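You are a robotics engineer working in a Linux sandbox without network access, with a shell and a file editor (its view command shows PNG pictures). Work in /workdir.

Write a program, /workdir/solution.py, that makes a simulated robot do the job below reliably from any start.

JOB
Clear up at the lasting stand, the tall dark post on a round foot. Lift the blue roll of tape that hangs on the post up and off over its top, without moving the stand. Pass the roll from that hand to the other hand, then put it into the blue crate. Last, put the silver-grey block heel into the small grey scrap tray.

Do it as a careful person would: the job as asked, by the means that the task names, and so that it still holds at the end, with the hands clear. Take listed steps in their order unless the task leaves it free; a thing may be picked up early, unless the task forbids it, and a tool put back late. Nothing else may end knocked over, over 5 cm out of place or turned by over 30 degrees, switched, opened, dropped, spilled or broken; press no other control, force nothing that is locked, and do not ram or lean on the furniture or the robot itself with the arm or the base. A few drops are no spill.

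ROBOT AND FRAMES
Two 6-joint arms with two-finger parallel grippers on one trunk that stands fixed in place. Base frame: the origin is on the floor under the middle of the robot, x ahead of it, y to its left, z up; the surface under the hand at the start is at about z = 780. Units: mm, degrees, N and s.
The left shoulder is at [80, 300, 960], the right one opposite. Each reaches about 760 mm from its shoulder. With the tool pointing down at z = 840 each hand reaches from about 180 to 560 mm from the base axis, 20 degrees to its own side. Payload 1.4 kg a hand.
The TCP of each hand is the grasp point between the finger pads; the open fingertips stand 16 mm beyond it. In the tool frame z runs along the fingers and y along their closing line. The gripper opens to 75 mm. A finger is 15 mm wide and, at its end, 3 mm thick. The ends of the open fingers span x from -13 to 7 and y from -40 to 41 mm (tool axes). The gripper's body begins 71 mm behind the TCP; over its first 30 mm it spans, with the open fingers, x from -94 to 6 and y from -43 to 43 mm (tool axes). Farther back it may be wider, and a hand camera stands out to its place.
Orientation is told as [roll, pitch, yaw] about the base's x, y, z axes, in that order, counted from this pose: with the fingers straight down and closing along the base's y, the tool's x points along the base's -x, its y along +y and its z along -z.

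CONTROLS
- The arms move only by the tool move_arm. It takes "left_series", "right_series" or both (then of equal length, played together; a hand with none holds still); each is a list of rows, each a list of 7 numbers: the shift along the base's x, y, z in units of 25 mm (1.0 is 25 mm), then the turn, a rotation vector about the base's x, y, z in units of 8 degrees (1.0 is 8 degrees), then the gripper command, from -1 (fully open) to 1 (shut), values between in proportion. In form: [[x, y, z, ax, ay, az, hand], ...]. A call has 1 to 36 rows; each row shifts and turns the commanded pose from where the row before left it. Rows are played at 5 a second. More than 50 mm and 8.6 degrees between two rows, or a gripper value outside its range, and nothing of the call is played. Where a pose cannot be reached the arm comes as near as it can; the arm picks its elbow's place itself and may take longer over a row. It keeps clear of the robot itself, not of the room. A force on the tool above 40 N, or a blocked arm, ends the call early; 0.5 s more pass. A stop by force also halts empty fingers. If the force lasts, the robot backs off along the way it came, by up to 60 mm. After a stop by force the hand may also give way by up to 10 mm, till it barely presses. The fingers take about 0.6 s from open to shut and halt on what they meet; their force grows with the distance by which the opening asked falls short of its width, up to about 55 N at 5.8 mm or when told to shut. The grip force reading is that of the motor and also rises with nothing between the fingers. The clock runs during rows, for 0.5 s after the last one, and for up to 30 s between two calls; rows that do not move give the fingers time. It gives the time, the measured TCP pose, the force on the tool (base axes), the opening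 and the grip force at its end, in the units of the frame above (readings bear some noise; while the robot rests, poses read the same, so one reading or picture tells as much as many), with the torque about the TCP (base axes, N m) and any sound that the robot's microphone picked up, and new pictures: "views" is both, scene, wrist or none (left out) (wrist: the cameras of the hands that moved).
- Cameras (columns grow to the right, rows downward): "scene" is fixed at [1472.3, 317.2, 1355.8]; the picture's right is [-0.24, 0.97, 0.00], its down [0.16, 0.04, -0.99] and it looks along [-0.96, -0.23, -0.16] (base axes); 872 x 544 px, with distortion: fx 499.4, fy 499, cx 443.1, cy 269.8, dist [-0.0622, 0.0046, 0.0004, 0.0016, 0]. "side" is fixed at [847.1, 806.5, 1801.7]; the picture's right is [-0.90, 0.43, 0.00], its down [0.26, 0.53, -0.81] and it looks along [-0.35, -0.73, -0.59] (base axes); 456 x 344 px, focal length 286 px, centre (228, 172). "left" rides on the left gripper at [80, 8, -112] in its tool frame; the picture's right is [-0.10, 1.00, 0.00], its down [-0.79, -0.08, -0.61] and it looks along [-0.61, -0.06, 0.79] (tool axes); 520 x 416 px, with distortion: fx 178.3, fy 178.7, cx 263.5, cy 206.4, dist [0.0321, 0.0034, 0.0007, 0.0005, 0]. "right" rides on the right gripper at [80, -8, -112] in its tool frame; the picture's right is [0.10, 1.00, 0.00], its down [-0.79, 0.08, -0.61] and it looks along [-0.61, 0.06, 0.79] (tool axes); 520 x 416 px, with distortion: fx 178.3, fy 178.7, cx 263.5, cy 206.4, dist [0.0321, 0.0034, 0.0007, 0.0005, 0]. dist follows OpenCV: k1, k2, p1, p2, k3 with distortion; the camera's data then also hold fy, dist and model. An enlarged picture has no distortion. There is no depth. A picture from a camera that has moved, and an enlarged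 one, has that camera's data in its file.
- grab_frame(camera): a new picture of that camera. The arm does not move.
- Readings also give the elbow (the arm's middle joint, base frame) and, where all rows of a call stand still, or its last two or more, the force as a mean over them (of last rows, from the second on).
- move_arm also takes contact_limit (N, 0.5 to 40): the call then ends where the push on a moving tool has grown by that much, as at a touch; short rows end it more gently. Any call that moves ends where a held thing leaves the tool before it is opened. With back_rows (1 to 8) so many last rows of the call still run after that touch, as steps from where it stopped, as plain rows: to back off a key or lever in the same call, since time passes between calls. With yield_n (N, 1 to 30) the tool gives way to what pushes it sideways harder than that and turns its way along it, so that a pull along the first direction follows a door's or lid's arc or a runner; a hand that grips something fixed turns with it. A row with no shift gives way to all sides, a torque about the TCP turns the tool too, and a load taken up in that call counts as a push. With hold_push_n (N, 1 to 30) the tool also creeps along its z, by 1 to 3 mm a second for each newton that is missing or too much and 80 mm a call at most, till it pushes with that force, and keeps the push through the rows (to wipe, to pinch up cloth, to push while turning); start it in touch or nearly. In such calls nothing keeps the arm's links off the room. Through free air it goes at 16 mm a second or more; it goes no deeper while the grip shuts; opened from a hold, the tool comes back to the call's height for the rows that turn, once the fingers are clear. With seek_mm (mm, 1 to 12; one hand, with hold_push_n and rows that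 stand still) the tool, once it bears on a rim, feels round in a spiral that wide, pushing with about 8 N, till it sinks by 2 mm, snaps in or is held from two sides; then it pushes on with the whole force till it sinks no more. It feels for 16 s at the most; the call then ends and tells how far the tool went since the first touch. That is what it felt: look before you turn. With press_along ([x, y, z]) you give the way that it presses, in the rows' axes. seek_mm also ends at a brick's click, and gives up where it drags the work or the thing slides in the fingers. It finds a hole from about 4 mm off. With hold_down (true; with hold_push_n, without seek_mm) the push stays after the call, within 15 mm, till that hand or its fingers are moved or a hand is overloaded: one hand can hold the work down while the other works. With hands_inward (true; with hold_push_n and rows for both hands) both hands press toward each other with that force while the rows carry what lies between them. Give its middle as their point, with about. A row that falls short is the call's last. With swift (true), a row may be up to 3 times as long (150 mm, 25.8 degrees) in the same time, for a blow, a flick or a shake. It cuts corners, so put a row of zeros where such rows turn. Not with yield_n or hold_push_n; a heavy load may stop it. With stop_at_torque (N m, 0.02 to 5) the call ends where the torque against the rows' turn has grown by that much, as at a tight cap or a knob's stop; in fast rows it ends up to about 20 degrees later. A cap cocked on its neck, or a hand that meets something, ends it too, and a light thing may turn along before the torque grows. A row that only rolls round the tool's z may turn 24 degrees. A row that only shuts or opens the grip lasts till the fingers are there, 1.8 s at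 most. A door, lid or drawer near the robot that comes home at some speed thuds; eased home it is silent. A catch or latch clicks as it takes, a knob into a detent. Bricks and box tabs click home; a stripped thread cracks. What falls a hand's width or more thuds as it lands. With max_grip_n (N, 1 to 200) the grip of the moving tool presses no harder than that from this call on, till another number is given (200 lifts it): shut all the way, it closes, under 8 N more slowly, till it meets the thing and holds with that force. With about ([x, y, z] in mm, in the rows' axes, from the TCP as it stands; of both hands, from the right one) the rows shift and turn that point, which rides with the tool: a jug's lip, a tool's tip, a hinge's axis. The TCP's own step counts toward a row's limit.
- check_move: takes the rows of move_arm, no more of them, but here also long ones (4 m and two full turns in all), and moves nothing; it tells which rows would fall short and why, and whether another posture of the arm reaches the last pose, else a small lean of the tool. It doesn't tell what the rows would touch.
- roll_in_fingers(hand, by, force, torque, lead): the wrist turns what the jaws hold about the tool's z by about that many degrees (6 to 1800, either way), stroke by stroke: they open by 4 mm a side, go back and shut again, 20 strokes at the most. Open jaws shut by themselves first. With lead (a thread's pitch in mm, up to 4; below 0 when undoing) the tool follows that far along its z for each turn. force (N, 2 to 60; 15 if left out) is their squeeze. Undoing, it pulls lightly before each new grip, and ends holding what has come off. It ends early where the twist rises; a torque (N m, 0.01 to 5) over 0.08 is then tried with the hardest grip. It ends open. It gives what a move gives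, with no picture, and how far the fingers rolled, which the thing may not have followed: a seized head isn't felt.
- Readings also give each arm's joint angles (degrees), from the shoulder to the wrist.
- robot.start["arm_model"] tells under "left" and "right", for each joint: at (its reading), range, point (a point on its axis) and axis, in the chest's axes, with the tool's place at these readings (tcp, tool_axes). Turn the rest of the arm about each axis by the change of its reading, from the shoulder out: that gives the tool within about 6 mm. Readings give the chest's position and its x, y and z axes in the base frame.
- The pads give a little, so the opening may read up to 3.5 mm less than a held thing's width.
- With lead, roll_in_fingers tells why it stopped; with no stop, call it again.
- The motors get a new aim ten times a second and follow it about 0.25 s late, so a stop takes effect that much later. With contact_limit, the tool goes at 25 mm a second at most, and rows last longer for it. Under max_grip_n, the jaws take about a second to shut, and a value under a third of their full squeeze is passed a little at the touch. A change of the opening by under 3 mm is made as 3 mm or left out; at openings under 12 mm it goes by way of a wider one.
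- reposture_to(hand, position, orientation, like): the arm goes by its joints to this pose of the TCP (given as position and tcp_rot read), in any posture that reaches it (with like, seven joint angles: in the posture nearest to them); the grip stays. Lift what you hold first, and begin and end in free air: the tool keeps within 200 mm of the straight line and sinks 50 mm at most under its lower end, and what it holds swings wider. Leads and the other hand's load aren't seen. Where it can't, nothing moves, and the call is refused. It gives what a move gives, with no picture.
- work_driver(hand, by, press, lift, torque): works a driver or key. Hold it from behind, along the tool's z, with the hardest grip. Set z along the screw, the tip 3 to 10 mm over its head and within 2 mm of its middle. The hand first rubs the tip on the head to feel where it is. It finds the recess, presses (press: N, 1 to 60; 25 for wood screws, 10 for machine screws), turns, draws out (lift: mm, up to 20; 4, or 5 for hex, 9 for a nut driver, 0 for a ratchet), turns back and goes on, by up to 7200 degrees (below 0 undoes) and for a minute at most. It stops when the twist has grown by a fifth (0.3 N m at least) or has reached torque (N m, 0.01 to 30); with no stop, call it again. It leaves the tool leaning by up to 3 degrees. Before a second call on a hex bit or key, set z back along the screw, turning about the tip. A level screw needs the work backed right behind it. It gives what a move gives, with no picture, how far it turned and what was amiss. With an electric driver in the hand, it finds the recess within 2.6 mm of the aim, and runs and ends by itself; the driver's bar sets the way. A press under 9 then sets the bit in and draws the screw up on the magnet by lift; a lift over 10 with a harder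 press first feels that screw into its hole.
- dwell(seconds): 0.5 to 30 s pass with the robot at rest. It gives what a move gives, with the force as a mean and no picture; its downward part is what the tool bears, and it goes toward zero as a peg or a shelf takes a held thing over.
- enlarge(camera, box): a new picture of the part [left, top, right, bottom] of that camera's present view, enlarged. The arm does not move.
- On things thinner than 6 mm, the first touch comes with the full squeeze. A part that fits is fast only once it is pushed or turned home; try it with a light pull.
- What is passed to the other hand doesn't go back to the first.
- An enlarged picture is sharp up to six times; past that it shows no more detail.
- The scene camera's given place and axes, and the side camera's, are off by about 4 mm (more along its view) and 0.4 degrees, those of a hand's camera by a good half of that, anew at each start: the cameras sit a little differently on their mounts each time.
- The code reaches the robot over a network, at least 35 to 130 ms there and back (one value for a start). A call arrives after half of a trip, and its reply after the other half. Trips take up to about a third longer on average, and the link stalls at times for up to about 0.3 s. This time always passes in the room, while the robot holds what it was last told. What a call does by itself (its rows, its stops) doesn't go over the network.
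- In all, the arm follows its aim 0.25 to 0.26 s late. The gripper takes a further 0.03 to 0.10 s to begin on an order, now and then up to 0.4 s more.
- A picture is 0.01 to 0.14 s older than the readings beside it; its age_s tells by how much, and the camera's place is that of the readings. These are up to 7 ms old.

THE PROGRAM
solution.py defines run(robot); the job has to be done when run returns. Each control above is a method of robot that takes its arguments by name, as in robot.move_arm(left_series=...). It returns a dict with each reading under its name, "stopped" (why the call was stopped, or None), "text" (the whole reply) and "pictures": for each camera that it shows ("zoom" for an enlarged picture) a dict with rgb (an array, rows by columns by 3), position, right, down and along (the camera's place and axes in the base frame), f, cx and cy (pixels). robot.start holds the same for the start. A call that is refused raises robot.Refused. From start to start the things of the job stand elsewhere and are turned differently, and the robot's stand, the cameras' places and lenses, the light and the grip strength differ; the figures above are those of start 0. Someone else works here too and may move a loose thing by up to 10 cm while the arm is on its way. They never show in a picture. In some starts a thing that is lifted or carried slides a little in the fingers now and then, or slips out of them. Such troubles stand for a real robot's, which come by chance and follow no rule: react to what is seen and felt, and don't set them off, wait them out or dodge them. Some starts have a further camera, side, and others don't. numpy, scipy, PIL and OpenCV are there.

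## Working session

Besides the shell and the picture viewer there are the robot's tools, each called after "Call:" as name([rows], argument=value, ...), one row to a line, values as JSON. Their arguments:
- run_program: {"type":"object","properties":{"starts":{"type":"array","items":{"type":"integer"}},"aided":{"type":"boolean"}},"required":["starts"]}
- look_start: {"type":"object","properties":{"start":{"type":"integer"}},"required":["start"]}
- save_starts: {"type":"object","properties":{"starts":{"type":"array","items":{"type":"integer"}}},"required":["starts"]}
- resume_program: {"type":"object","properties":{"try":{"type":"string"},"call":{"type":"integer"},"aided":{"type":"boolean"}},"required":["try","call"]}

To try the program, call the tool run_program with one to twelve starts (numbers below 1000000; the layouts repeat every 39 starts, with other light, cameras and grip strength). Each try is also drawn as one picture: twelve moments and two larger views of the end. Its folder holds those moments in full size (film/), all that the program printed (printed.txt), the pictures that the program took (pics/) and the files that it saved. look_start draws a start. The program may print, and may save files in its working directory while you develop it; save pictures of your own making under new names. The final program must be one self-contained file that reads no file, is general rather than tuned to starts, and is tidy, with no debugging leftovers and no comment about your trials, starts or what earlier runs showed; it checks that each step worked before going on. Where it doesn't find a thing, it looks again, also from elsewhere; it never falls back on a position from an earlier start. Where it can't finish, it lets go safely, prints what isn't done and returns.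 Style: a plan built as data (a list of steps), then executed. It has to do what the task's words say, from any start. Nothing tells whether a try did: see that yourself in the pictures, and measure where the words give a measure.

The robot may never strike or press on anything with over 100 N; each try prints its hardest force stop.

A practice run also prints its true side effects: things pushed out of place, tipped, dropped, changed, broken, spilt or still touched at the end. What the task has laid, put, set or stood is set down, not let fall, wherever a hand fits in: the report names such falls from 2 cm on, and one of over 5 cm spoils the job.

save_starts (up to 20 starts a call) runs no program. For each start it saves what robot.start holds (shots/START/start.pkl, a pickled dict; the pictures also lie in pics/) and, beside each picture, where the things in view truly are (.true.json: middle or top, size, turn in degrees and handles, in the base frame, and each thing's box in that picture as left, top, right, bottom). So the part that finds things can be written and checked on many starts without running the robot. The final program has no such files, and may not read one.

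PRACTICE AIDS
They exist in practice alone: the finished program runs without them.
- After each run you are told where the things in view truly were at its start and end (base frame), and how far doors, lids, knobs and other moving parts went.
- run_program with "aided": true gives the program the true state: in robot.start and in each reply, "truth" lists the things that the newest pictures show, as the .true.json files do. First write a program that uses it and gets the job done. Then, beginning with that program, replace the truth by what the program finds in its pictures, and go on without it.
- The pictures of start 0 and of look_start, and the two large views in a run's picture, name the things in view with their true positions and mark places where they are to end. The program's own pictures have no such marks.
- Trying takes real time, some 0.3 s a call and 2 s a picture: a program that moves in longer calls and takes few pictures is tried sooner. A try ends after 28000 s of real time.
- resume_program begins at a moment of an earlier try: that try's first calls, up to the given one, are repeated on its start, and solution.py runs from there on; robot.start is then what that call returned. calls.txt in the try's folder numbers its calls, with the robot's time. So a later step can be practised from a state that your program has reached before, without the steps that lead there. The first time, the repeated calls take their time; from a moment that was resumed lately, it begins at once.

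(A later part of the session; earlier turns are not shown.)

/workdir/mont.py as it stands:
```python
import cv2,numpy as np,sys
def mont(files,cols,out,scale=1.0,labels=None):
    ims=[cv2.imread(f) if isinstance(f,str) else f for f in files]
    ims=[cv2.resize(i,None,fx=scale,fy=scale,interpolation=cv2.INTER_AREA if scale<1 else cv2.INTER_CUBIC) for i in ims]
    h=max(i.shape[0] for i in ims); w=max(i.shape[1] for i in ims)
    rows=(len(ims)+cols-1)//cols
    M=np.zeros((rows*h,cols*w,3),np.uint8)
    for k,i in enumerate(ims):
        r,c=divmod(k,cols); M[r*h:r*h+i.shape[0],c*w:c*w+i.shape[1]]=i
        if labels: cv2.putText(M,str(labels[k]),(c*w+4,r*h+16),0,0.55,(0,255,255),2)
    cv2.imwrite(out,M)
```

View /workdir/v/a.png

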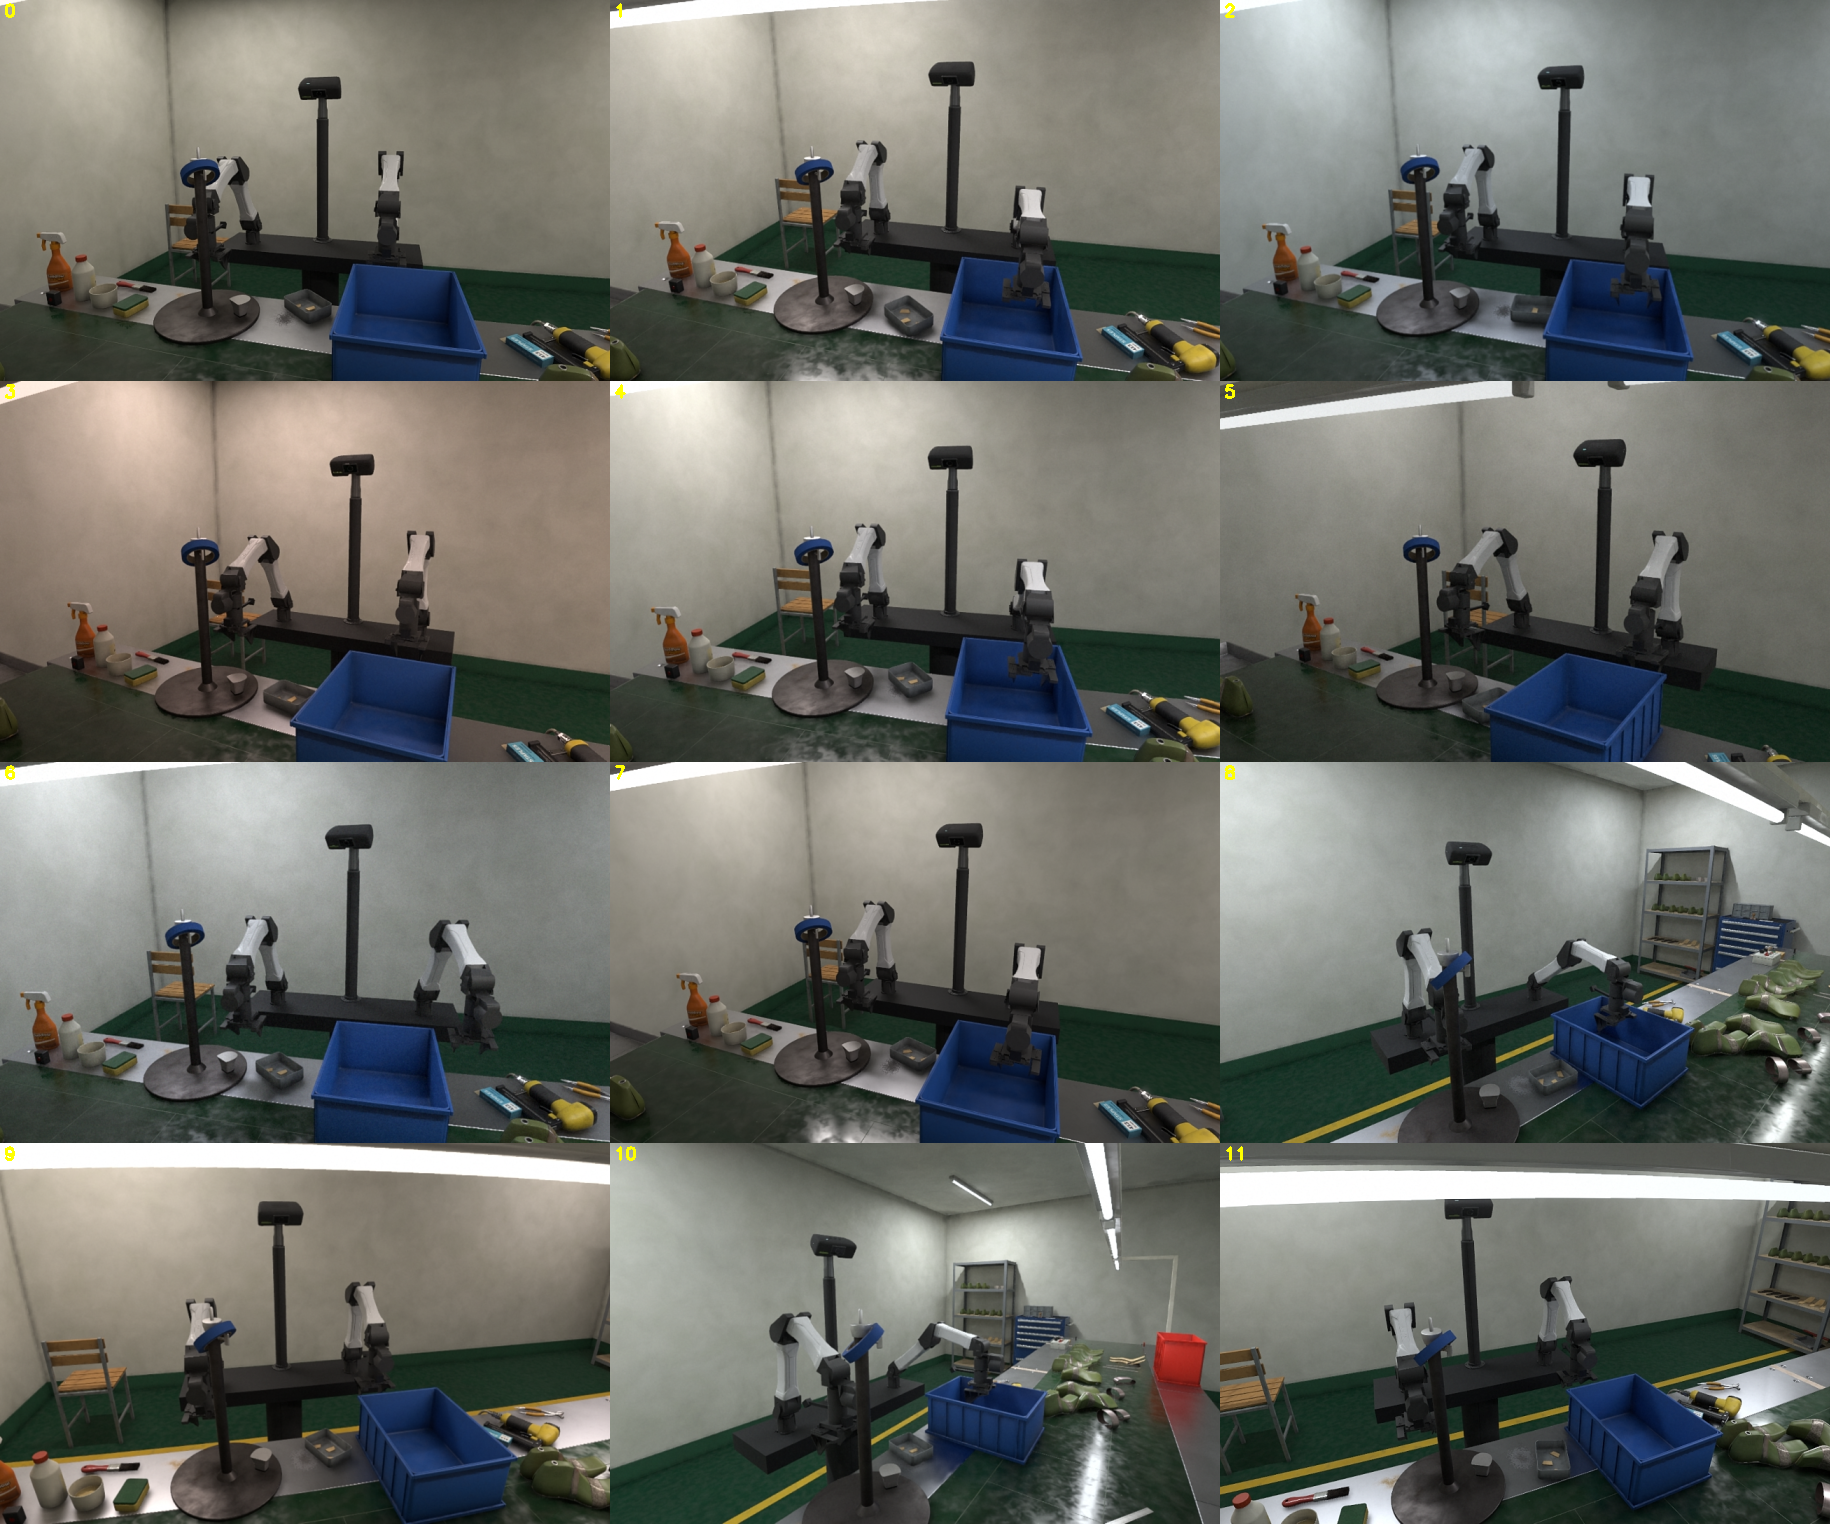

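```bash
cd /workdir; python3 -c "
from mont import *
L=[15,16,19,20,22,24,26,30,34,35,36,37]
mont([f'shots/{s}/pics/000_scene.png' for s in L],3,'v/a.png',0.6,L)
"
cat > solution.py <<'E'
import numpy as np, cv2
def run(robot):
    s=robot.start
    T={t['name']:t for t in s['truth']} if isinstance(s['truth'],list) else None
    print(type(s['truth']))
    print(s['truth'])
    p=s['pictures']['scene']
    for n,h in (('masking tape',55),('block heel',40),('scrap tray',55)):
        c=np.array(T[n]['centre'])-p['position']
        u=p['cx']+p['f']*c@p['right']/(c@p['along']); v=p['cy']+p['f']*c@p['down']/(c@p['along'])
        r=robot.enlarge(camera='scene',box=[int(u-h*1.3),int(v-h),int(u+h*1.3),int(v+h)])
        z=r['pictures']['zoom']
        print({k:(x.shape if k=='rgb' else x) for k,x in z.items()})
        print(r['text'])
E
```

```text
(no output)
```

View /workdir/v/a.png

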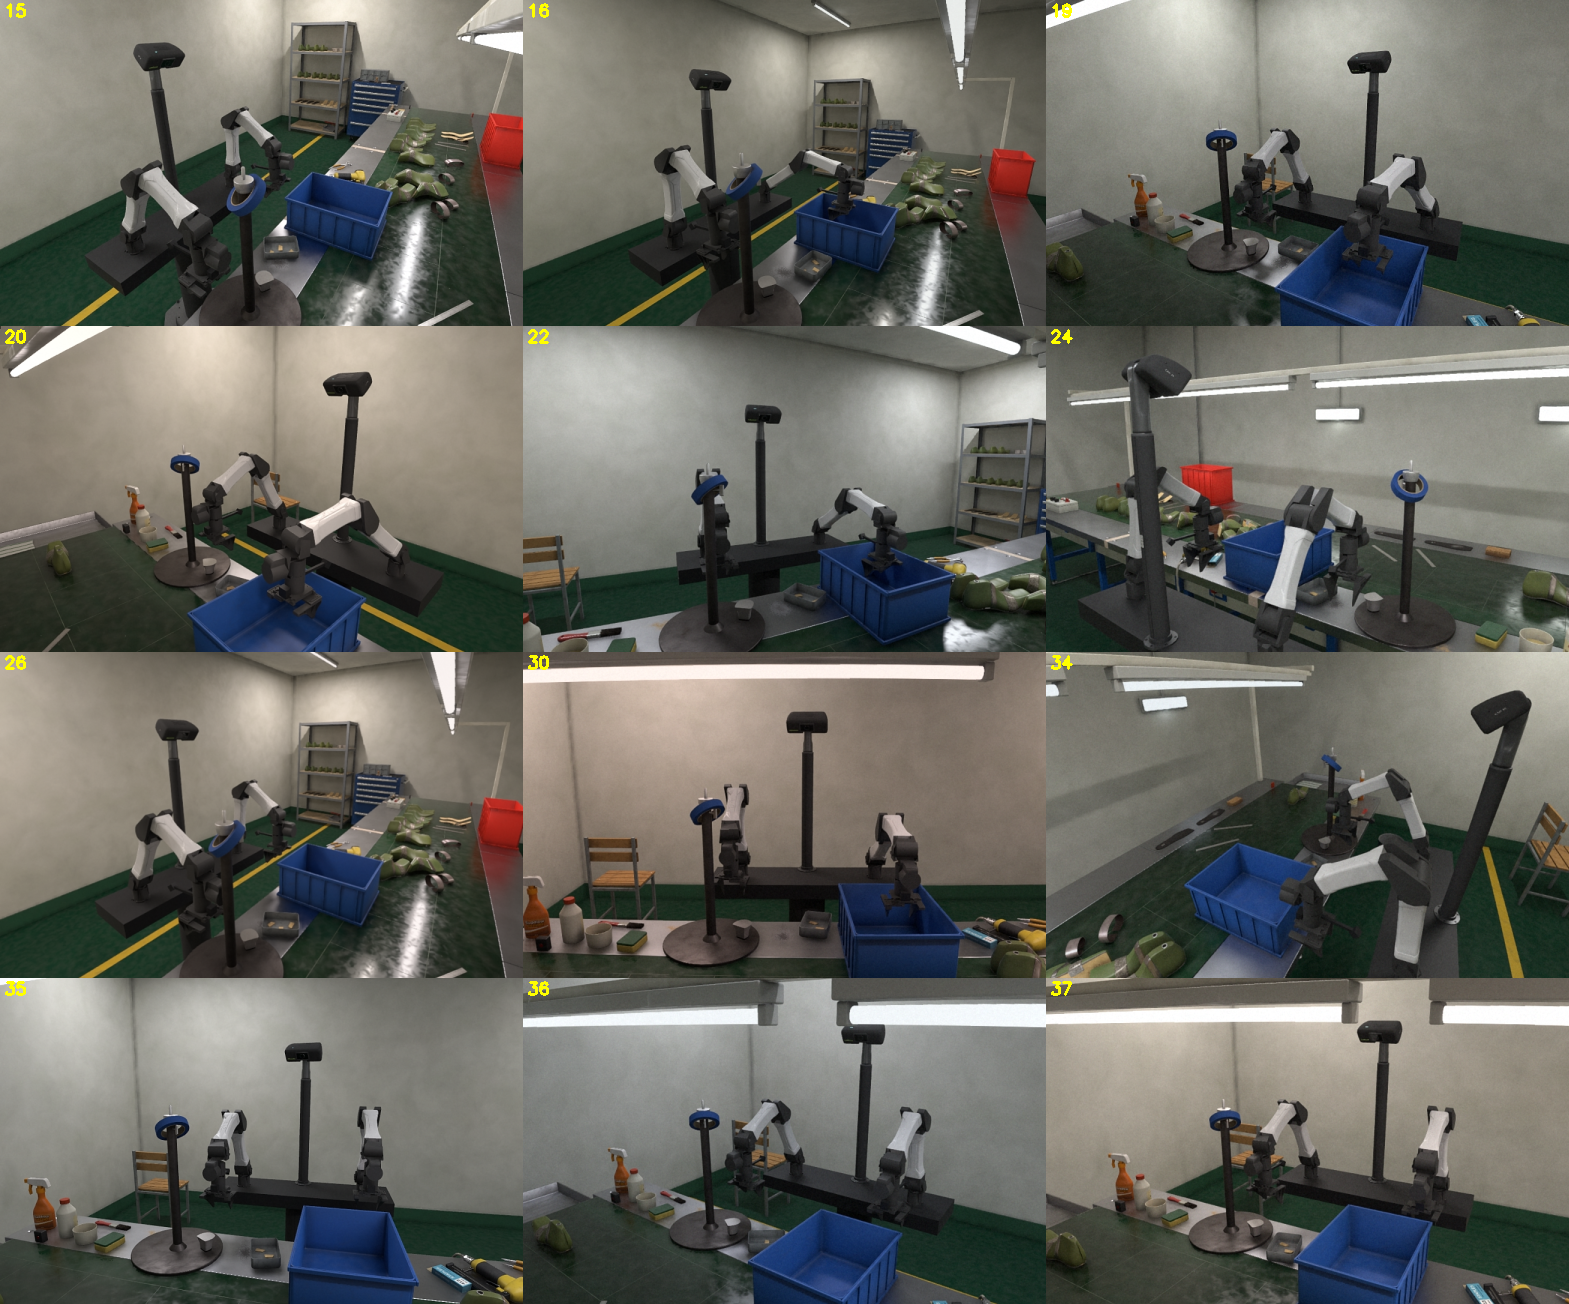

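Call:
run_program(starts=[0,10,24,34], aided=true)

```text
start 0: the program ran to its end; ended at 0 s after 3 calls; force stops 0; side effects: none; picture: runs/003_start0/film.png
truly, at the start (base frame, mm): masking tape middle [563.0, -241.0, 1235.0], turned -92.0 degrees; last crate middle [640.0, 350.0, 865.0], turned 0.0 degrees; block heel middle [543.0, -136.0, 816.0], turned -32.0 degrees; scrap tray middle [461.0, 57.0, 800.0], turned -129.0 degrees; lasting stand middle [561.0, -245.0, 1015.0], turned -90.0 degrees; insole board offcut middle [450.0, 66.0, 785.0], turned -48.0 degrees; sponge middle [600.0, -510.0, 796.0]; insole board offcut middle [498.0, 77.0, 785.0], turned -81.0 degrees; insole board offcut middle [448.0, 16.0, 785.0], turned -63.0 degrees; cement brush middle [460.0, -610.0, 788.0], turned 86.0 degrees; cement pot middle [590.0, -630.0, 808.0], turned -90.0 degrees; stand wing screw middle [586.0, -215.0, 1235.0], turned to 0.4 degrees (shut 0.0, open 180.0); staple carton flap middle [499.0, 645.0, 782.0], turned to 86.0 degrees (shut 0.0, open 88.0); stand pin middle [561.0, -245.0, 1268.0], turned to 0.5 degrees (shut 0.0, open 360.0)
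truly, at the end (base frame, mm): masking tape middle [563.0, -241.0, 1235.0], turned -92.0 degrees; last crate middle [640.0, 350.0, 865.0], turned 0.0 degrees; block heel middle [543.0, -136.0, 816.0], turned -32.0 degrees; scrap tray middle [461.0, 57.0, 800.0], turned -129.0 degrees; lasting stand middle [561.0, -245.0, 1015.0], turned -90.0 degrees; insole board offcut middle [450.0, 66.0, 785.0], turned -48.0 degrees; sponge middle [600.0, -510.0, 796.0]; insole board offcut middle [498.0, 77.0, 785.0], turned -81.0 degrees; insole board offcut middle [448.0, 16.0, 785.0], turned -63.0 degrees; cement brush middle [460.0, -610.0, 788.0], turned 86.0 degrees; cement pot middle [590.0, -630.0, 808.0], turned -90.0 degrees; stand wing screw middle [586.0, -215.0, 1235.0], turned to 0.4 degrees (shut 0.0, open 180.0); staple carton flap middle [499.0, 645.0, 782.0], turned to 86.0 degrees (shut 0.0, open 88.0); stand pin middle [561.0, -245.0, 1268.0], turned to 0.5 degrees (shut 0.0, open 360.0)
truly, parts that move: stand wing screw turns from 0 (shut) to 180 (open) degrees: 0.4 at the start, 0.4 to 0.4 on the way, 0.4 at the end; staple carton flap turns from 0 (shut) to 88 (open) degrees: 86 at the start, 86 to 86 on the way, 86 at the end; stand pin turns from 0 (shut) to 360 (open) degrees: 0.5 at the start, 0.5 to 0.5 on the way, 0.5 at the end
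'foot_top_z': [780.0, 1250.0]}, {'name': 'insole board offcut', 'centre': [450.0, 66.0, 785.0], 'size': [34.0, 18.0, 3.0], 'yaw': -48.0, 'tilt': 0, 'foot_top_z': [784.0, 787.0]}, {'name': 'sponge', 'centre': [600.0, -510.0, 796.0], 'corners': [[649.0, -488.0, 783.0], [561.0, -473.0, 783.0], [551.0, -532.0, 797.0], [639.0, -547.0, 809.0]], 'top_z': 812.0}, {'name': 'insole board offcut', 'centre': [498.0, 77.0, 785.0], 'size': [34.0, 18.0, 3.0], 'yaw': -81.0, 'tilt': 0, 'foot_top_z': [784.0, 787.0]}, {'name': 'insole board offcut', 'centre': [448.0, 16.0, 785.0], 'size': [34.0, 18.0, 3.0], 'yaw': -63.0, 'tilt': 0, 'foot_top_z': [784.0, 787.0]}, {'name': 'cement brush', 'centre': [460.0, -610.0, 788.0], 'size': [175.0, 30.0, 16.0], 'yaw': 86.0, 'tilt': 0, 'foot_top_z': [780.0, 796.0], 'handles': [[456.0, -662.0, 788.0]]}, {'name': 'cement pot', 'centre': [590.0, -630.0, 808.0], 'size': [88.0, 86.0, 55.0], 'yaw': -90.0, 'tilt': 0, 'foot_top_z': [780.0, 835.0]}, {'name': 'stand wing screw', 'centre': [586.0, -215.0, 1235.0], 'handles': [[589.0, -210.0, 1235.0]], 'moves': 'turns', 'axis': [-0.62, -0.78, 0.0], 'pivot': [572.0, -232.0, 1235.0], 'now': 0.4, 'shut_open': [0.0, 180.0]}, {'name': 'staple carton flap', 'centre': [499.0, 645.0, 782.0], 'handles': [[491.0, 640.0, 782.0]], 'moves': 'turns', 'axis': [0.54, -0.84, 0.0], 'pivot': [507.0, 651.0, 781.0], 'now': 86.0, 'shut_open': [0.0, 88.0]}, {'name': 'stand pin', 'centre': [561.0, -245.0, 1268.0], 'moves': 'turns', 'axis': [0.0, 0.0, 1.0], 'pivot': [561.0, -245.0, 1280.0], 'now': 0.5, 'shut_open': [0.0, 360.0]}]
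{'position': array([1472.3,  317.2, 1355.8]), 'right': array([-0.237 ,  0.9715,  0.    ]), 'down': array([ 0.157 ,  0.0383, -0.9869]), 'along': array([-0.9587, -0.2339, -0.1616]), 'f': 2430.1, 'cx': 1228.4, 'cy': 385.6, 'age_s': 0.066, 'rgb': (545, 872, 3)}
4.87 times; it has an f, cx and cy of its own
{'position': array([1472.3,  317.2, 1355.8]), 'right': array([-0.237 ,  0.9715,  0.    ]), 'down': array([ 0.157 ,  0.0383, -0.9869]), 'along': array([-0.9587, -0.2339, -0.1616]), 'f': 3272.2, 'cx': 1116.0, 'cy': -851.3, 'age_s': 0.09, 'rgb': (545, 872, 3)}
6.55 times; it has an f, cx and cy of its own
{'position': array([1472.3,  317.2, 1355.8]), 'right': array([-0.237 ,  0.9715,  0.    ]), 'down': array([ 0.157 ,  0.0383, -0.9869]), 'along': array([-0.9587, -0.2339, -0.1616]), 'f': 2409.1, 'cx': 469.5, 'cy': -553.2, 'age_s': 0.104, 'rgb': (545, 872, 3)}
4.82 times; it has an f, cx and cy of its own

start 10: the program ran to its end; ended at 0 s after 3 calls; force stops 0; side effects: none; picture: runs/003_start10/film.png
truly, at the start (base frame, mm): masking tape middle [513.0, -341.0, 1235.0], turned -92.0 degrees; last crate middle [590.0, 250.0, 865.0], turned 0.0 degrees; block heel middle [493.0, -236.0, 816.0], turned -32.0 degrees; scrap tray middle [434.0, -53.0, 800.0], turned 166.0 degrees; lasting stand middle [511.0, -345.0, 1015.0], turned -90.0 degrees; insole board offcut middle [391.0, -59.0, 785.0], turned -127.0 degrees; insole board offcut middle [468.0, -78.0, 785.0], turned -145.0 degrees; staple carton middle [505.0, 581.0, 791.0], turned -147.0 degrees; insole board offcut middle [437.0, -39.0, 785.0], turned -112.0 degrees; magazine cover middle [495.0, 623.0, 799.0], slid to 0.0 (shut 0.0, open 105.0); sponge middle [550.0, -610.0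, 796.0]; two-strap shoe last middle [720.0, 650.0, 832.0], turned 77.0 degrees; stand wing screw middle [536.0, -315.0, 1235.0], turned to 0.4 degrees (shut 0.0, open 180.0); air stapler middle [507.0, 694.0, 801.0], turned 99.0 degrees; stand pin middle [511.0, -345.0, 1268.0], turned to 0.5 degrees (shut 0.0, open 360.0); cement brush middle [410.0, -710.0, 788.0], turned 86.0 degrees
truly, at the end (base frame, mm): masking tape middle [513.0, -341.0, 1235.0], turned -92.0 degrees; last crate middle [590.0, 250.0, 865.0], turned 0.0 degrees; block heel middle [493.0, -236.0, 816.0], turned -32.0 degrees; scrap tray middle [434.0, -53.0, 800.0], turned 166.0 degrees; lasting stand middle [511.0, -345.0, 1015.0], turned -90.0 degrees; insole board offcut middle [391.0, -59.0, 785.0], turned -127.0 degrees; insole board offcut middle [468.0, -78.0, 785.0], turned -145.0 degrees; staple carton middle [505.0, 581.0, 791.0], turned -147.0 degrees; insole board offcut middle [437.0, -39.0, 785.0], turned -112.0 degrees; magazine cover middle [495.0, 623.0, 799.0], slid to 0.0 (shut 0.0, open 105.0); sponge middle [550.0, -610.0, 796.0]; two-strap shoe last middle [720.0, 650.0, 832.0], turned 77.0 degrees; stand wing screw middle [536.0, -315.0, 1235.0], turned to 0.4 degrees (shut 0.0, open 180.0); air stapler middle [507.0, 694.0, 801.0], turned 99.0 degrees; stand pin middle [511.0, -345.0, 1268.0], turned to 0.5 degrees (shut 0.0, open 360.0); cement brush middle [410.0, -710.0, 788.0], turned 86.0 degrees
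truly, parts that move: magazine cover slides from 0 (shut) to 105 (open) mm: 0 at the start, 0 to 0 on the way, 0 at the end; stand wing screw turns from 0 (shut) to 180 (open) degrees: 0.4 at the start, 0.4 to 0.4 on the way, 0.4 at the end; stand pin turns from 0 (shut) to 360 (open) degrees: 0.5 at the start, 0.5 to 0.5 on the way, 0.5 at the end
8.0, 3.0], 'yaw': -145.0, 'tilt': 0, 'foot_top_z': [784.0, 787.0]}, {'name': 'staple carton', 'centre': [505.0, 581.0, 791.0], 'size': [112.0, 40.0, 22.0], 'yaw': -147.0, 'tilt': 0, 'foot_top_z': [780.0, 802.0]}, {'name': 'insole board offcut', 'centre': [437.0, -39.0, 785.0], 'size': [34.0, 18.0, 3.0], 'yaw': -112.0, 'tilt': 0, 'foot_top_z': [784.0, 787.0]}, {'name': 'magazine cover', 'centre': [495.0, 623.0, 799.0], 'handles': [[443.0, 598.0, 798.0]], 'moves': 'slides', 'axis': [-0.91, -0.42, -0.04], 'now': 0.0, 'shut_open': [0.0, 105.0]}, {'name': 'sponge', 'centre': [550.0, -610.0, 796.0], 'corners': [[599.0, -588.0, 783.0], [511.0, -573.0, 783.0], [501.0, -632.0, 797.0], [589.0, -647.0, 809.0]], 'top_z': 812.0}, {'name': 'two-strap shoe last', 'centre': [720.0, 650.0, 832.0], 'size': [243.0, 88.0, 103.0], 'yaw': 77.0, 'tilt': 0, 'foot_top_z': [780.0, 883.0]}, {'name': 'stand wing screw', 'centre': [536.0, -315.0, 1235.0], 'handles': [[539.0, -310.0, 1235.0]], 'moves': 'turns', 'axis': [-0.62, -0.78, 0.0], 'pivot': [522.0, -332.0, 1235.0], 'now': 0.4, 'shut_open': [0.0, 180.0]}, {'name': 'air stapler', 'centre': [507.0, 694.0, 801.0], 'size': [56.0, 165.0, 212.0], 'yaw': 99.0, 'tilt': 92, 'foot_top_z': [760.0, 842.0]}, {'name': 'stand pin', 'centre': [511.0, -345.0, 1268.0], 'moves': 'turns', 'axis': [0.0, 0.0, 1.0], 'pivot': [511.0, -345.0, 1280.0], 'now': 0.5, 'shut_open': [0.0, 360.0]}, {'name': 'cement brush', 'centre':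 [410.0, -710.0, 788.0], 'size': [175.0, 30.0, 16.0], 'yaw': 86.0, 'tilt': 0, 'foot_top_z': [780.0, 796.0], 'handles': [[406.0, -762.0, 788.0]]}]
{'position': array([1010.4, -817.1, 1363.1]), 'right': array([0.8165, 0.5774, 0.    ]), 'down': array([ 0.0813, -0.1149, -0.99  ]), 'along': array([-0.5716,  0.8083, -0.1407]), 'f': 2037.7, 'cx': 830.4, 'cy': 182.0, 'age_s': 0.121, 'rgb': (545, 872, 3)}
4.90 times; it has an f, cx and cy of its own
{'position': array([1010.4, -817.1, 1363.1]), 'right': array([0.8165, 0.5774, 0.    ]), 'down': array([ 0.0813, -0.1149, -0.99  ]), 'along': array([-0.5716,  0.8083, -0.1407]), 'f': 2659.6, 'cx': 721.1, 'cy': -1119.6, 'age_s': 0.091, 'rgb': (545, 872, 3)}
6.39 times; it has an f, cx and cy of its own
{'position': array([1010.4, -817.1, 1363.1]), 'right': array([0.8165, 0.5774, 0.    ]), 'down': array([ 0.0813, -0.1149, -0.99  ]), 'along': array([-0.5716,  0.8083, -0.1407]), 'f': 1980.2, 'cx': 498.7, 'cy': -556.1, 'age_s': 0.094, 'rgb': (545, 872, 3)}
4.76 times; it has an f, cx and cy of its own

start 24: the program ran to its end; ended at 0 s after 3 calls; force stops 0; side effects: none; picture: runs/003_start24/film.png
truly, at the start (base frame, mm): masking tape middle [563.0, -441.0, 1235.0], turned -92.0 degrees; last crate middle [640.0, 150.0, 865.0], turned 0.0 degrees; block heel middle [543.0, -336.0, 816.0], turned -32.0 degrees; scrap tray middle [541.0, -108.0, 800.0], turned 174.0 degrees; lasting stand middle [561.0, -445.0, 1015.0], turned -90.0 degrees; insole board offcut middle [499.0, -119.0, 785.0], turned -119.0 degrees; staple carton flap middle [499.0, 445.0, 782.0], turned to 86.0 degrees (shut 0.0, open 88.0); insole board offcut middle [542.0, -94.0, 785.0], turned -104.0 degrees; staple strip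 middle [536.0, 480.0, 784.0], turned -147.0 degrees; staple strip middle [548.0, 467.0, 784.0], turned -147.0 degrees; air coupler middle [442.0, 571.0, 800.0], turned 99.0 degrees; staple carton middle [555.0, 481.0, 791.0], turned -147.0 degrees; magazine cover middle [545.0, 523.0, 799.0], slid to 0.0 (shut 0.0, open 105.0); stapler trigger middle [586.0, 593.0, 800.0], turned to -0.0 degrees (shut 0.0, open 24.0); stand wing screw middle [586.0, -415.0, 1235.0], turned to 0.4 degrees (shut 0.0, open 180.0); air stapler middle [557.0, 594.0, 801.0], turned 99.0 degrees
truly, at the end (base frame, mm): masking tape middle [563.0, -441.0, 1235.0], turned -92.0 degrees; last crate middle [640.0, 150.0, 865.0], turned 0.0 degrees; block heel middle [543.0, -336.0, 816.0], turned -32.0 degrees; scrap tray middle [541.0, -108.0, 800.0], turned 174.0 degrees; lasting stand middle [561.0, -445.0, 1015.0], turned -90.0 degrees; insole board offcut middle [499.0, -119.0, 785.0], turned -119.0 degrees; staple carton flap middle [499.0, 445.0, 782.0], turned to 86.0 degrees (shut 0.0, open 88.0); insole board offcut middle [578.0, -128.0, 785.0], turned -137.0 degrees; insole board offcut middle [542.0, -94.0, 785.0], turned -104.0 degrees; staple strip middle [536.0, 480.0, 784.0], turned -147.0 degrees; staple strip middle [548.0, 467.0, 784.0], turned -147.0 degrees; air coupler middle [442.0, 571.0, 800.0], turned 99.0 degrees; staple carton middle [555.0, 481.0, 791.0], turned -147.0 degrees; magazine cover middle [545.0, 523.0, 799.0], slid to 0.0 (shut 0.0, open 105.0); stapler trigger middle [586.0, 593.0, 800.0], turned to -0.0 degrees (shut 0.0, open 24.0); stand wing screw middle [586.0, -415.0, 1235.0], turned to 0.4 degrees (shut 0.0, open 180.0)
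truly, parts that move: staple carton flap turns from 0 (shut) to 88 (open) degrees: 86 at the start, 86 to 86 on the way, 86 at the end; magazine cover slides from 0 (shut) to 105 (open) mm: 0 at the start, 0 to 0 on the way, 0 at the end; stapler trigger turns from 0 (shut) to 24 (open) degrees: -0 at the start, -0 to -0 on the way, -0 at the end; stand wing screw turns from 0 (shut) to 180 (open) degrees: 0.4 at the start, 0.4 to 0.4 on the way, 0.4 at the end
xis': [0.54, -0.84, 0.0], 'pivot': [507.0, 451.0, 781.0], 'now': 86.0, 'shut_open': [0.0, 88.0]}, {'name': 'insole board offcut', 'centre': [542.0, -94.0, 785.0], 'size': [34.0, 18.0, 3.0], 'yaw': -104.0, 'tilt': 0, 'foot_top_z': [784.0, 787.0]}, {'name': 'staple strip', 'centre': [536.0, 480.0, 784.0], 'size': [70.0, 13.0, 5.0], 'yaw': -147.0, 'tilt': 0, 'foot_top_z': [781.0, 786.0]}, {'name': 'staple strip', 'centre': [548.0, 467.0, 784.0], 'size': [70.0, 13.0, 5.0], 'yaw': -147.0, 'tilt': 0, 'foot_top_z': [781.0, 786.0]}, {'name': 'air coupler', 'centre': [442.0, 571.0, 800.0], 'size': [25.0, 25.0, 50.0], 'yaw': 99.0, 'tilt': 92, 'foot_top_z': [786.0, 815.0]}, {'name': 'staple carton', 'centre': [555.0, 481.0, 791.0], 'size': [112.0, 40.0, 22.0], 'yaw': -147.0, 'tilt': 0, 'foot_top_z': [780.0, 802.0]}, {'name': 'magazine cover', 'centre': [545.0, 523.0, 799.0], 'handles': [[493.0, 498.0, 798.0]], 'moves': 'slides', 'axis': [-0.91, -0.42, -0.04], 'now': 0.0, 'shut_open': [0.0, 105.0]}, {'name': 'stapler trigger', 'centre': [586.0, 593.0, 800.0], 'handles': [[581.0, 587.0, 800.0]], 'moves': 'turns', 'axis': [-0.02, 0.12, -0.99], 'pivot': [598.0, 604.0, 802.0], 'now': -0.0, 'shut_open': [0.0, 24.0]}, {'name': 'stand wing screw', 'centre': [586.0, -415.0, 1235.0], 'handles': [[589.0, -410.0, 1235.0]], 'moves': 'turns',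 'axis': [-0.62, -0.78, 0.0], 'pivot': [572.0, -432.0, 1235.0], 'now': 0.4, 'shut_open': [0.0, 180.0]}, {'name': 'air stapler', 'centre': [557.0, 594.0, 801.0], 'size': [56.0, 165.0, 212.0], 'yaw': 99.0, 'tilt': 92, 'foot_top_z': [760.0, 842.0]}]
{'position': array([-553. , -860.7, 1443.2]), 'right': array([ 0.5699, -0.8217,  0.    ]), 'down': array([-0.1458, -0.1011, -0.9841]), 'along': array([ 0.8087,  0.5608, -0.1775]), 'f': 3101.1, 'cx': -336.4, 'cy': 276.4, 'age_s': 0.047, 'rgb': (545, 872, 3)}
4.91 times; it has an f, cx and cy of its own
{'position': array([-553. , -860.7, 1443.2]), 'right': array([ 0.5699, -0.8217,  0.    ]), 'down': array([-0.1458, -0.1011, -0.9841]), 'along': array([ 0.8087,  0.5608, -0.1775]), 'f': 4190.1, 'cx': -192.5, 'cy': -1048.4, 'age_s': 0.041, 'rgb': (545, 872, 3)}
6.64 times; it has an f, cx and cy of its own
{'position': array([-553. , -860.7, 1443.2]), 'right': array([ 0.5699, -0.8217,  0.    ]), 'down': array([-0.1458, -0.1011, -0.9841]), 'along': array([ 0.8087,  0.5608, -0.1775]), 'f': 3072.5, 'cx': 429.8, 'cy': -591.6, 'age_s': 0.025, 'rgb': (545, 872, 3)}
4.87 times; it has an f, cx and cy of its own

start 34: the program ran to its end; ended at 0 s after 3 calls; force stops 0; side effects: none; picture: runs/003_start34/film.png
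truly, at the start (base frame, mm): masking tape middle [563.0, -391.0, 1235.0], turned -92.0 degrees; last crate middle [640.0, 200.0, 865.0], turned 0.0 degrees; block heel middle [543.0, -286.0, 816.0], turned -32.0 degrees; scrap tray middle [542.0, -106.0, 800.0], turned -105.0 degrees; lasting stand middle [561.0, -395.0, 1015.0], turned -90.0 degrees; insole board offcut middle [547.0, -149.0, 785.0], turned -38.0 degrees; insole board offcut middle [528.0, -102.0, 785.0], turned -23.0 degrees; staple carton flap middle [499.0, 495.0, 782.0], turned to 86.0 degrees (shut 0.0, open 88.0); insole board offcut middle [568.0, -72.0, 785.0], turned -56.0 degrees; staple strip middle [536.0, 530.0, 784.0], turned -147.0 degrees; staple carton middle [555.0, 531.0, 791.0], turned -147.0 degrees; air coupler middle [442.0, 621.0, 800.0], turned 99.0 degrees; magazine cover middle [545.0, 573.0, 799.0], slid to 0.0 (shut 0.0, open 105.0); stand wing screw middle [586.0, -365.0, 1235.0], turned to 0.4 degrees (shut 0.0, open 180.0); sponge middle [600.0, -660.0, 796.0]; stand pin middle [561.0, -395.0, 1268.0], turned to 0.5 degrees (shut 0.0, open 360.0)
truly, at the end (base frame, mm): masking tape middle [563.0, -391.0, 1235.0], turned -92.0 degrees; last crate middle [640.0, 200.0, 865.0], turned 0.0 degrees; block heel middle [543.0, -286.0, 816.0], turned -32.0 degrees; scrap tray middle [542.0, -106.0, 800.0], turned -105.0 degrees; lasting stand middle [561.0, -395.0, 1015.0], turned -90.0 degrees; insole board offcut middle [547.0, -149.0, 785.0], turned -38.0 degrees; insole board offcut middle [528.0, -102.0, 785.0], turned -23.0 degrees; staple carton flap middle [499.0, 495.0, 782.0], turned to 86.0 degrees (shut 0.0, open 88.0); insole board offcut middle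 [568.0, -72.0, 785.0], turned -56.0 degrees; staple strip middle [536.0, 530.0, 784.0], turned -147.0 degrees; staple carton middle [555.0, 531.0, 791.0], turned -147.0 degrees; air coupler middle [442.0, 621.0, 800.0], turned 99.0 degrees; magazine cover middle [545.0, 573.0, 799.0], slid to 0.0 (shut 0.0, open 105.0); stand wing screw middle [586.0, -365.0, 1235.0], turned to 0.4 degrees (shut 0.0, open 180.0); sponge middle [600.0, -660.0, 796.0]; stand pin middle [561.0, -395.0, 1268.0], turned to 0.5 degrees (shut 0.0, open 360.0)
truly, parts that move: staple carton flap turns from 0 (shut) to 88 (open) degrees: 86 at the start, 86 to 86 on the way, 86 at the end; magazine cover slides from 0 (shut) to 105 (open) mm: 0 at the start, 0 to 0 on the way, 0 at the end; stand wing screw turns from 0 (shut) to 180 (open) degrees: 0.4 at the start, 0.4 to 0.4 on the way, 0.4 at the end; stand pin turns from 0 (shut) to 360 (open) degrees: 0.5 at the start, 0.5 to 0.5 on the way, 0.5 at the end
0, 'foot_top_z': [784.0, 787.0]}, {'name': 'staple carton flap', 'centre': [499.0, 495.0, 782.0], 'handles': [[491.0, 490.0, 782.0]], 'moves': 'turns', 'axis': [0.54, -0.84, 0.0], 'pivot': [507.0, 501.0, 781.0], 'now': 86.0, 'shut_open': [0.0, 88.0]}, {'name': 'insole board offcut', 'centre': [568.0, -72.0, 785.0], 'size': [34.0, 18.0, 3.0], 'yaw': -56.0, 'tilt': 0, 'foot_top_z': [784.0, 787.0]}, {'name': 'staple strip', 'centre': [536.0, 530.0, 784.0], 'size': [70.0, 13.0, 5.0], 'yaw': -147.0, 'tilt': 0, 'foot_top_z': [781.0, 786.0]}, {'name': 'staple carton', 'centre': [555.0, 531.0, 791.0], 'size': [112.0, 40.0, 22.0], 'yaw': -147.0, 'tilt': 0, 'foot_top_z': [780.0, 802.0]}, {'name': 'air coupler', 'centre': [442.0, 621.0, 800.0], 'size': [25.0, 25.0, 50.0], 'yaw': 99.0, 'tilt':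 92, 'foot_top_z': [786.0, 815.0]}, {'name': 'magazine cover', 'centre': [545.0, 573.0, 799.0], 'handles': [[493.0, 548.0, 798.0]], 'moves': 'slides', 'axis': [-0.91, -0.42, -0.04], 'now': 0.0, 'shut_open': [0.0, 105.0]}, {'name': 'stand wing screw', 'centre': [586.0, -365.0, 1235.0], 'handles': [[589.0, -360.0, 1235.0]], 'moves': 'turns', 'axis': [-0.62, -0.78, 0.0], 'pivot': [572.0, -382.0, 1235.0], 'now': 0.4, 'shut_open': [0.0, 180.0]}, {'name': 'sponge', 'centre': [600.0, -660.0, 796.0], 'corners': [[649.0, -638.0, 783.0], [561.0, -623.0, 783.0], [551.0, -682.0, 797.0], [639.0, -697.0, 809.0]], 'top_z': 812.0}, {'name': 'stand pin', 'centre': [561.0, -395.0, 1268.0], 'moves': 'turns', 'axis': [0.0, 0.0, 1.0], 'pivot': [561.0, -395.0, 1280.0], 'now': 0.5, 'shut_open': [0.0, 360.0]}]
{'position': array([ 145.1,  751.1, 1588.9]), 'right': array([-0.9076, -0.4198,  0.    ]), 'down': array([-0.1948,  0.4212, -0.8858]), 'along': array([ 0.3719, -0.804 , -0.4641]), 'f': 2003.0, 'cx': 276.1, 'cy': 681.1, 'age_s': 0.037, 'rgb': (545, 872, 3)}
4.89 times; it has an f, cx and cy of its own
{'position': array([ 145.1,  751.1, 1588.9]), 'right': array([-0.9076, -0.4198,  0.    ]), 'down': array([-0.1948,  0.4212, -0.8858]), 'along': array([ 0.3719, -0.804 , -0.4641]), 'f': 2777.0, 'cx': 287.1, 'cy': -75.8, 'age_s': 0.041, 'rgb': (545, 872, 3)}
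6.77 times; it has an f, cx and cy of its own
{'position': array([ 145.1,  751.1, 1588.9]), 'right': array([-0.9076, -0.4198,  0.    ]), 'down': array([-0.1948,  0.4212, -0.8858]), 'along': array([ 0.3719, -0.804 , -0.4641]), 'f': 2004.6, 'cx': 439.5, 'cy': -162.5, 'age_s': 0.044, 'rgb': (545, 872, 3)}
4.89 times; it has an f, cx and cy of its own
```

```bash
cd /workdir; ls runs/003_start0 runs/003_start0/pics; python3 -c "
from mont import *
import glob
F=[]
for s in (0,10,24,34):
    F+=sorted(glob.glob(f'runs/003_start{s}/pics/*zoom*.png'))
mont(F,3,'v/a.png',0.7)
"
```

```text
runs/003_start0:
calls.txt
film
film.png
pics
printed.txt
solution.py

runs/003_start0/pics:
000_left.json
000_left.png
000_right.json
000_right.png
000_scene.json
000_scene.png
000_side.json
000_side.png
001_zoom.json
001_zoom.png
002_zoom.json
002_zoom.png
003_zoom.json
003_zoom.png
```

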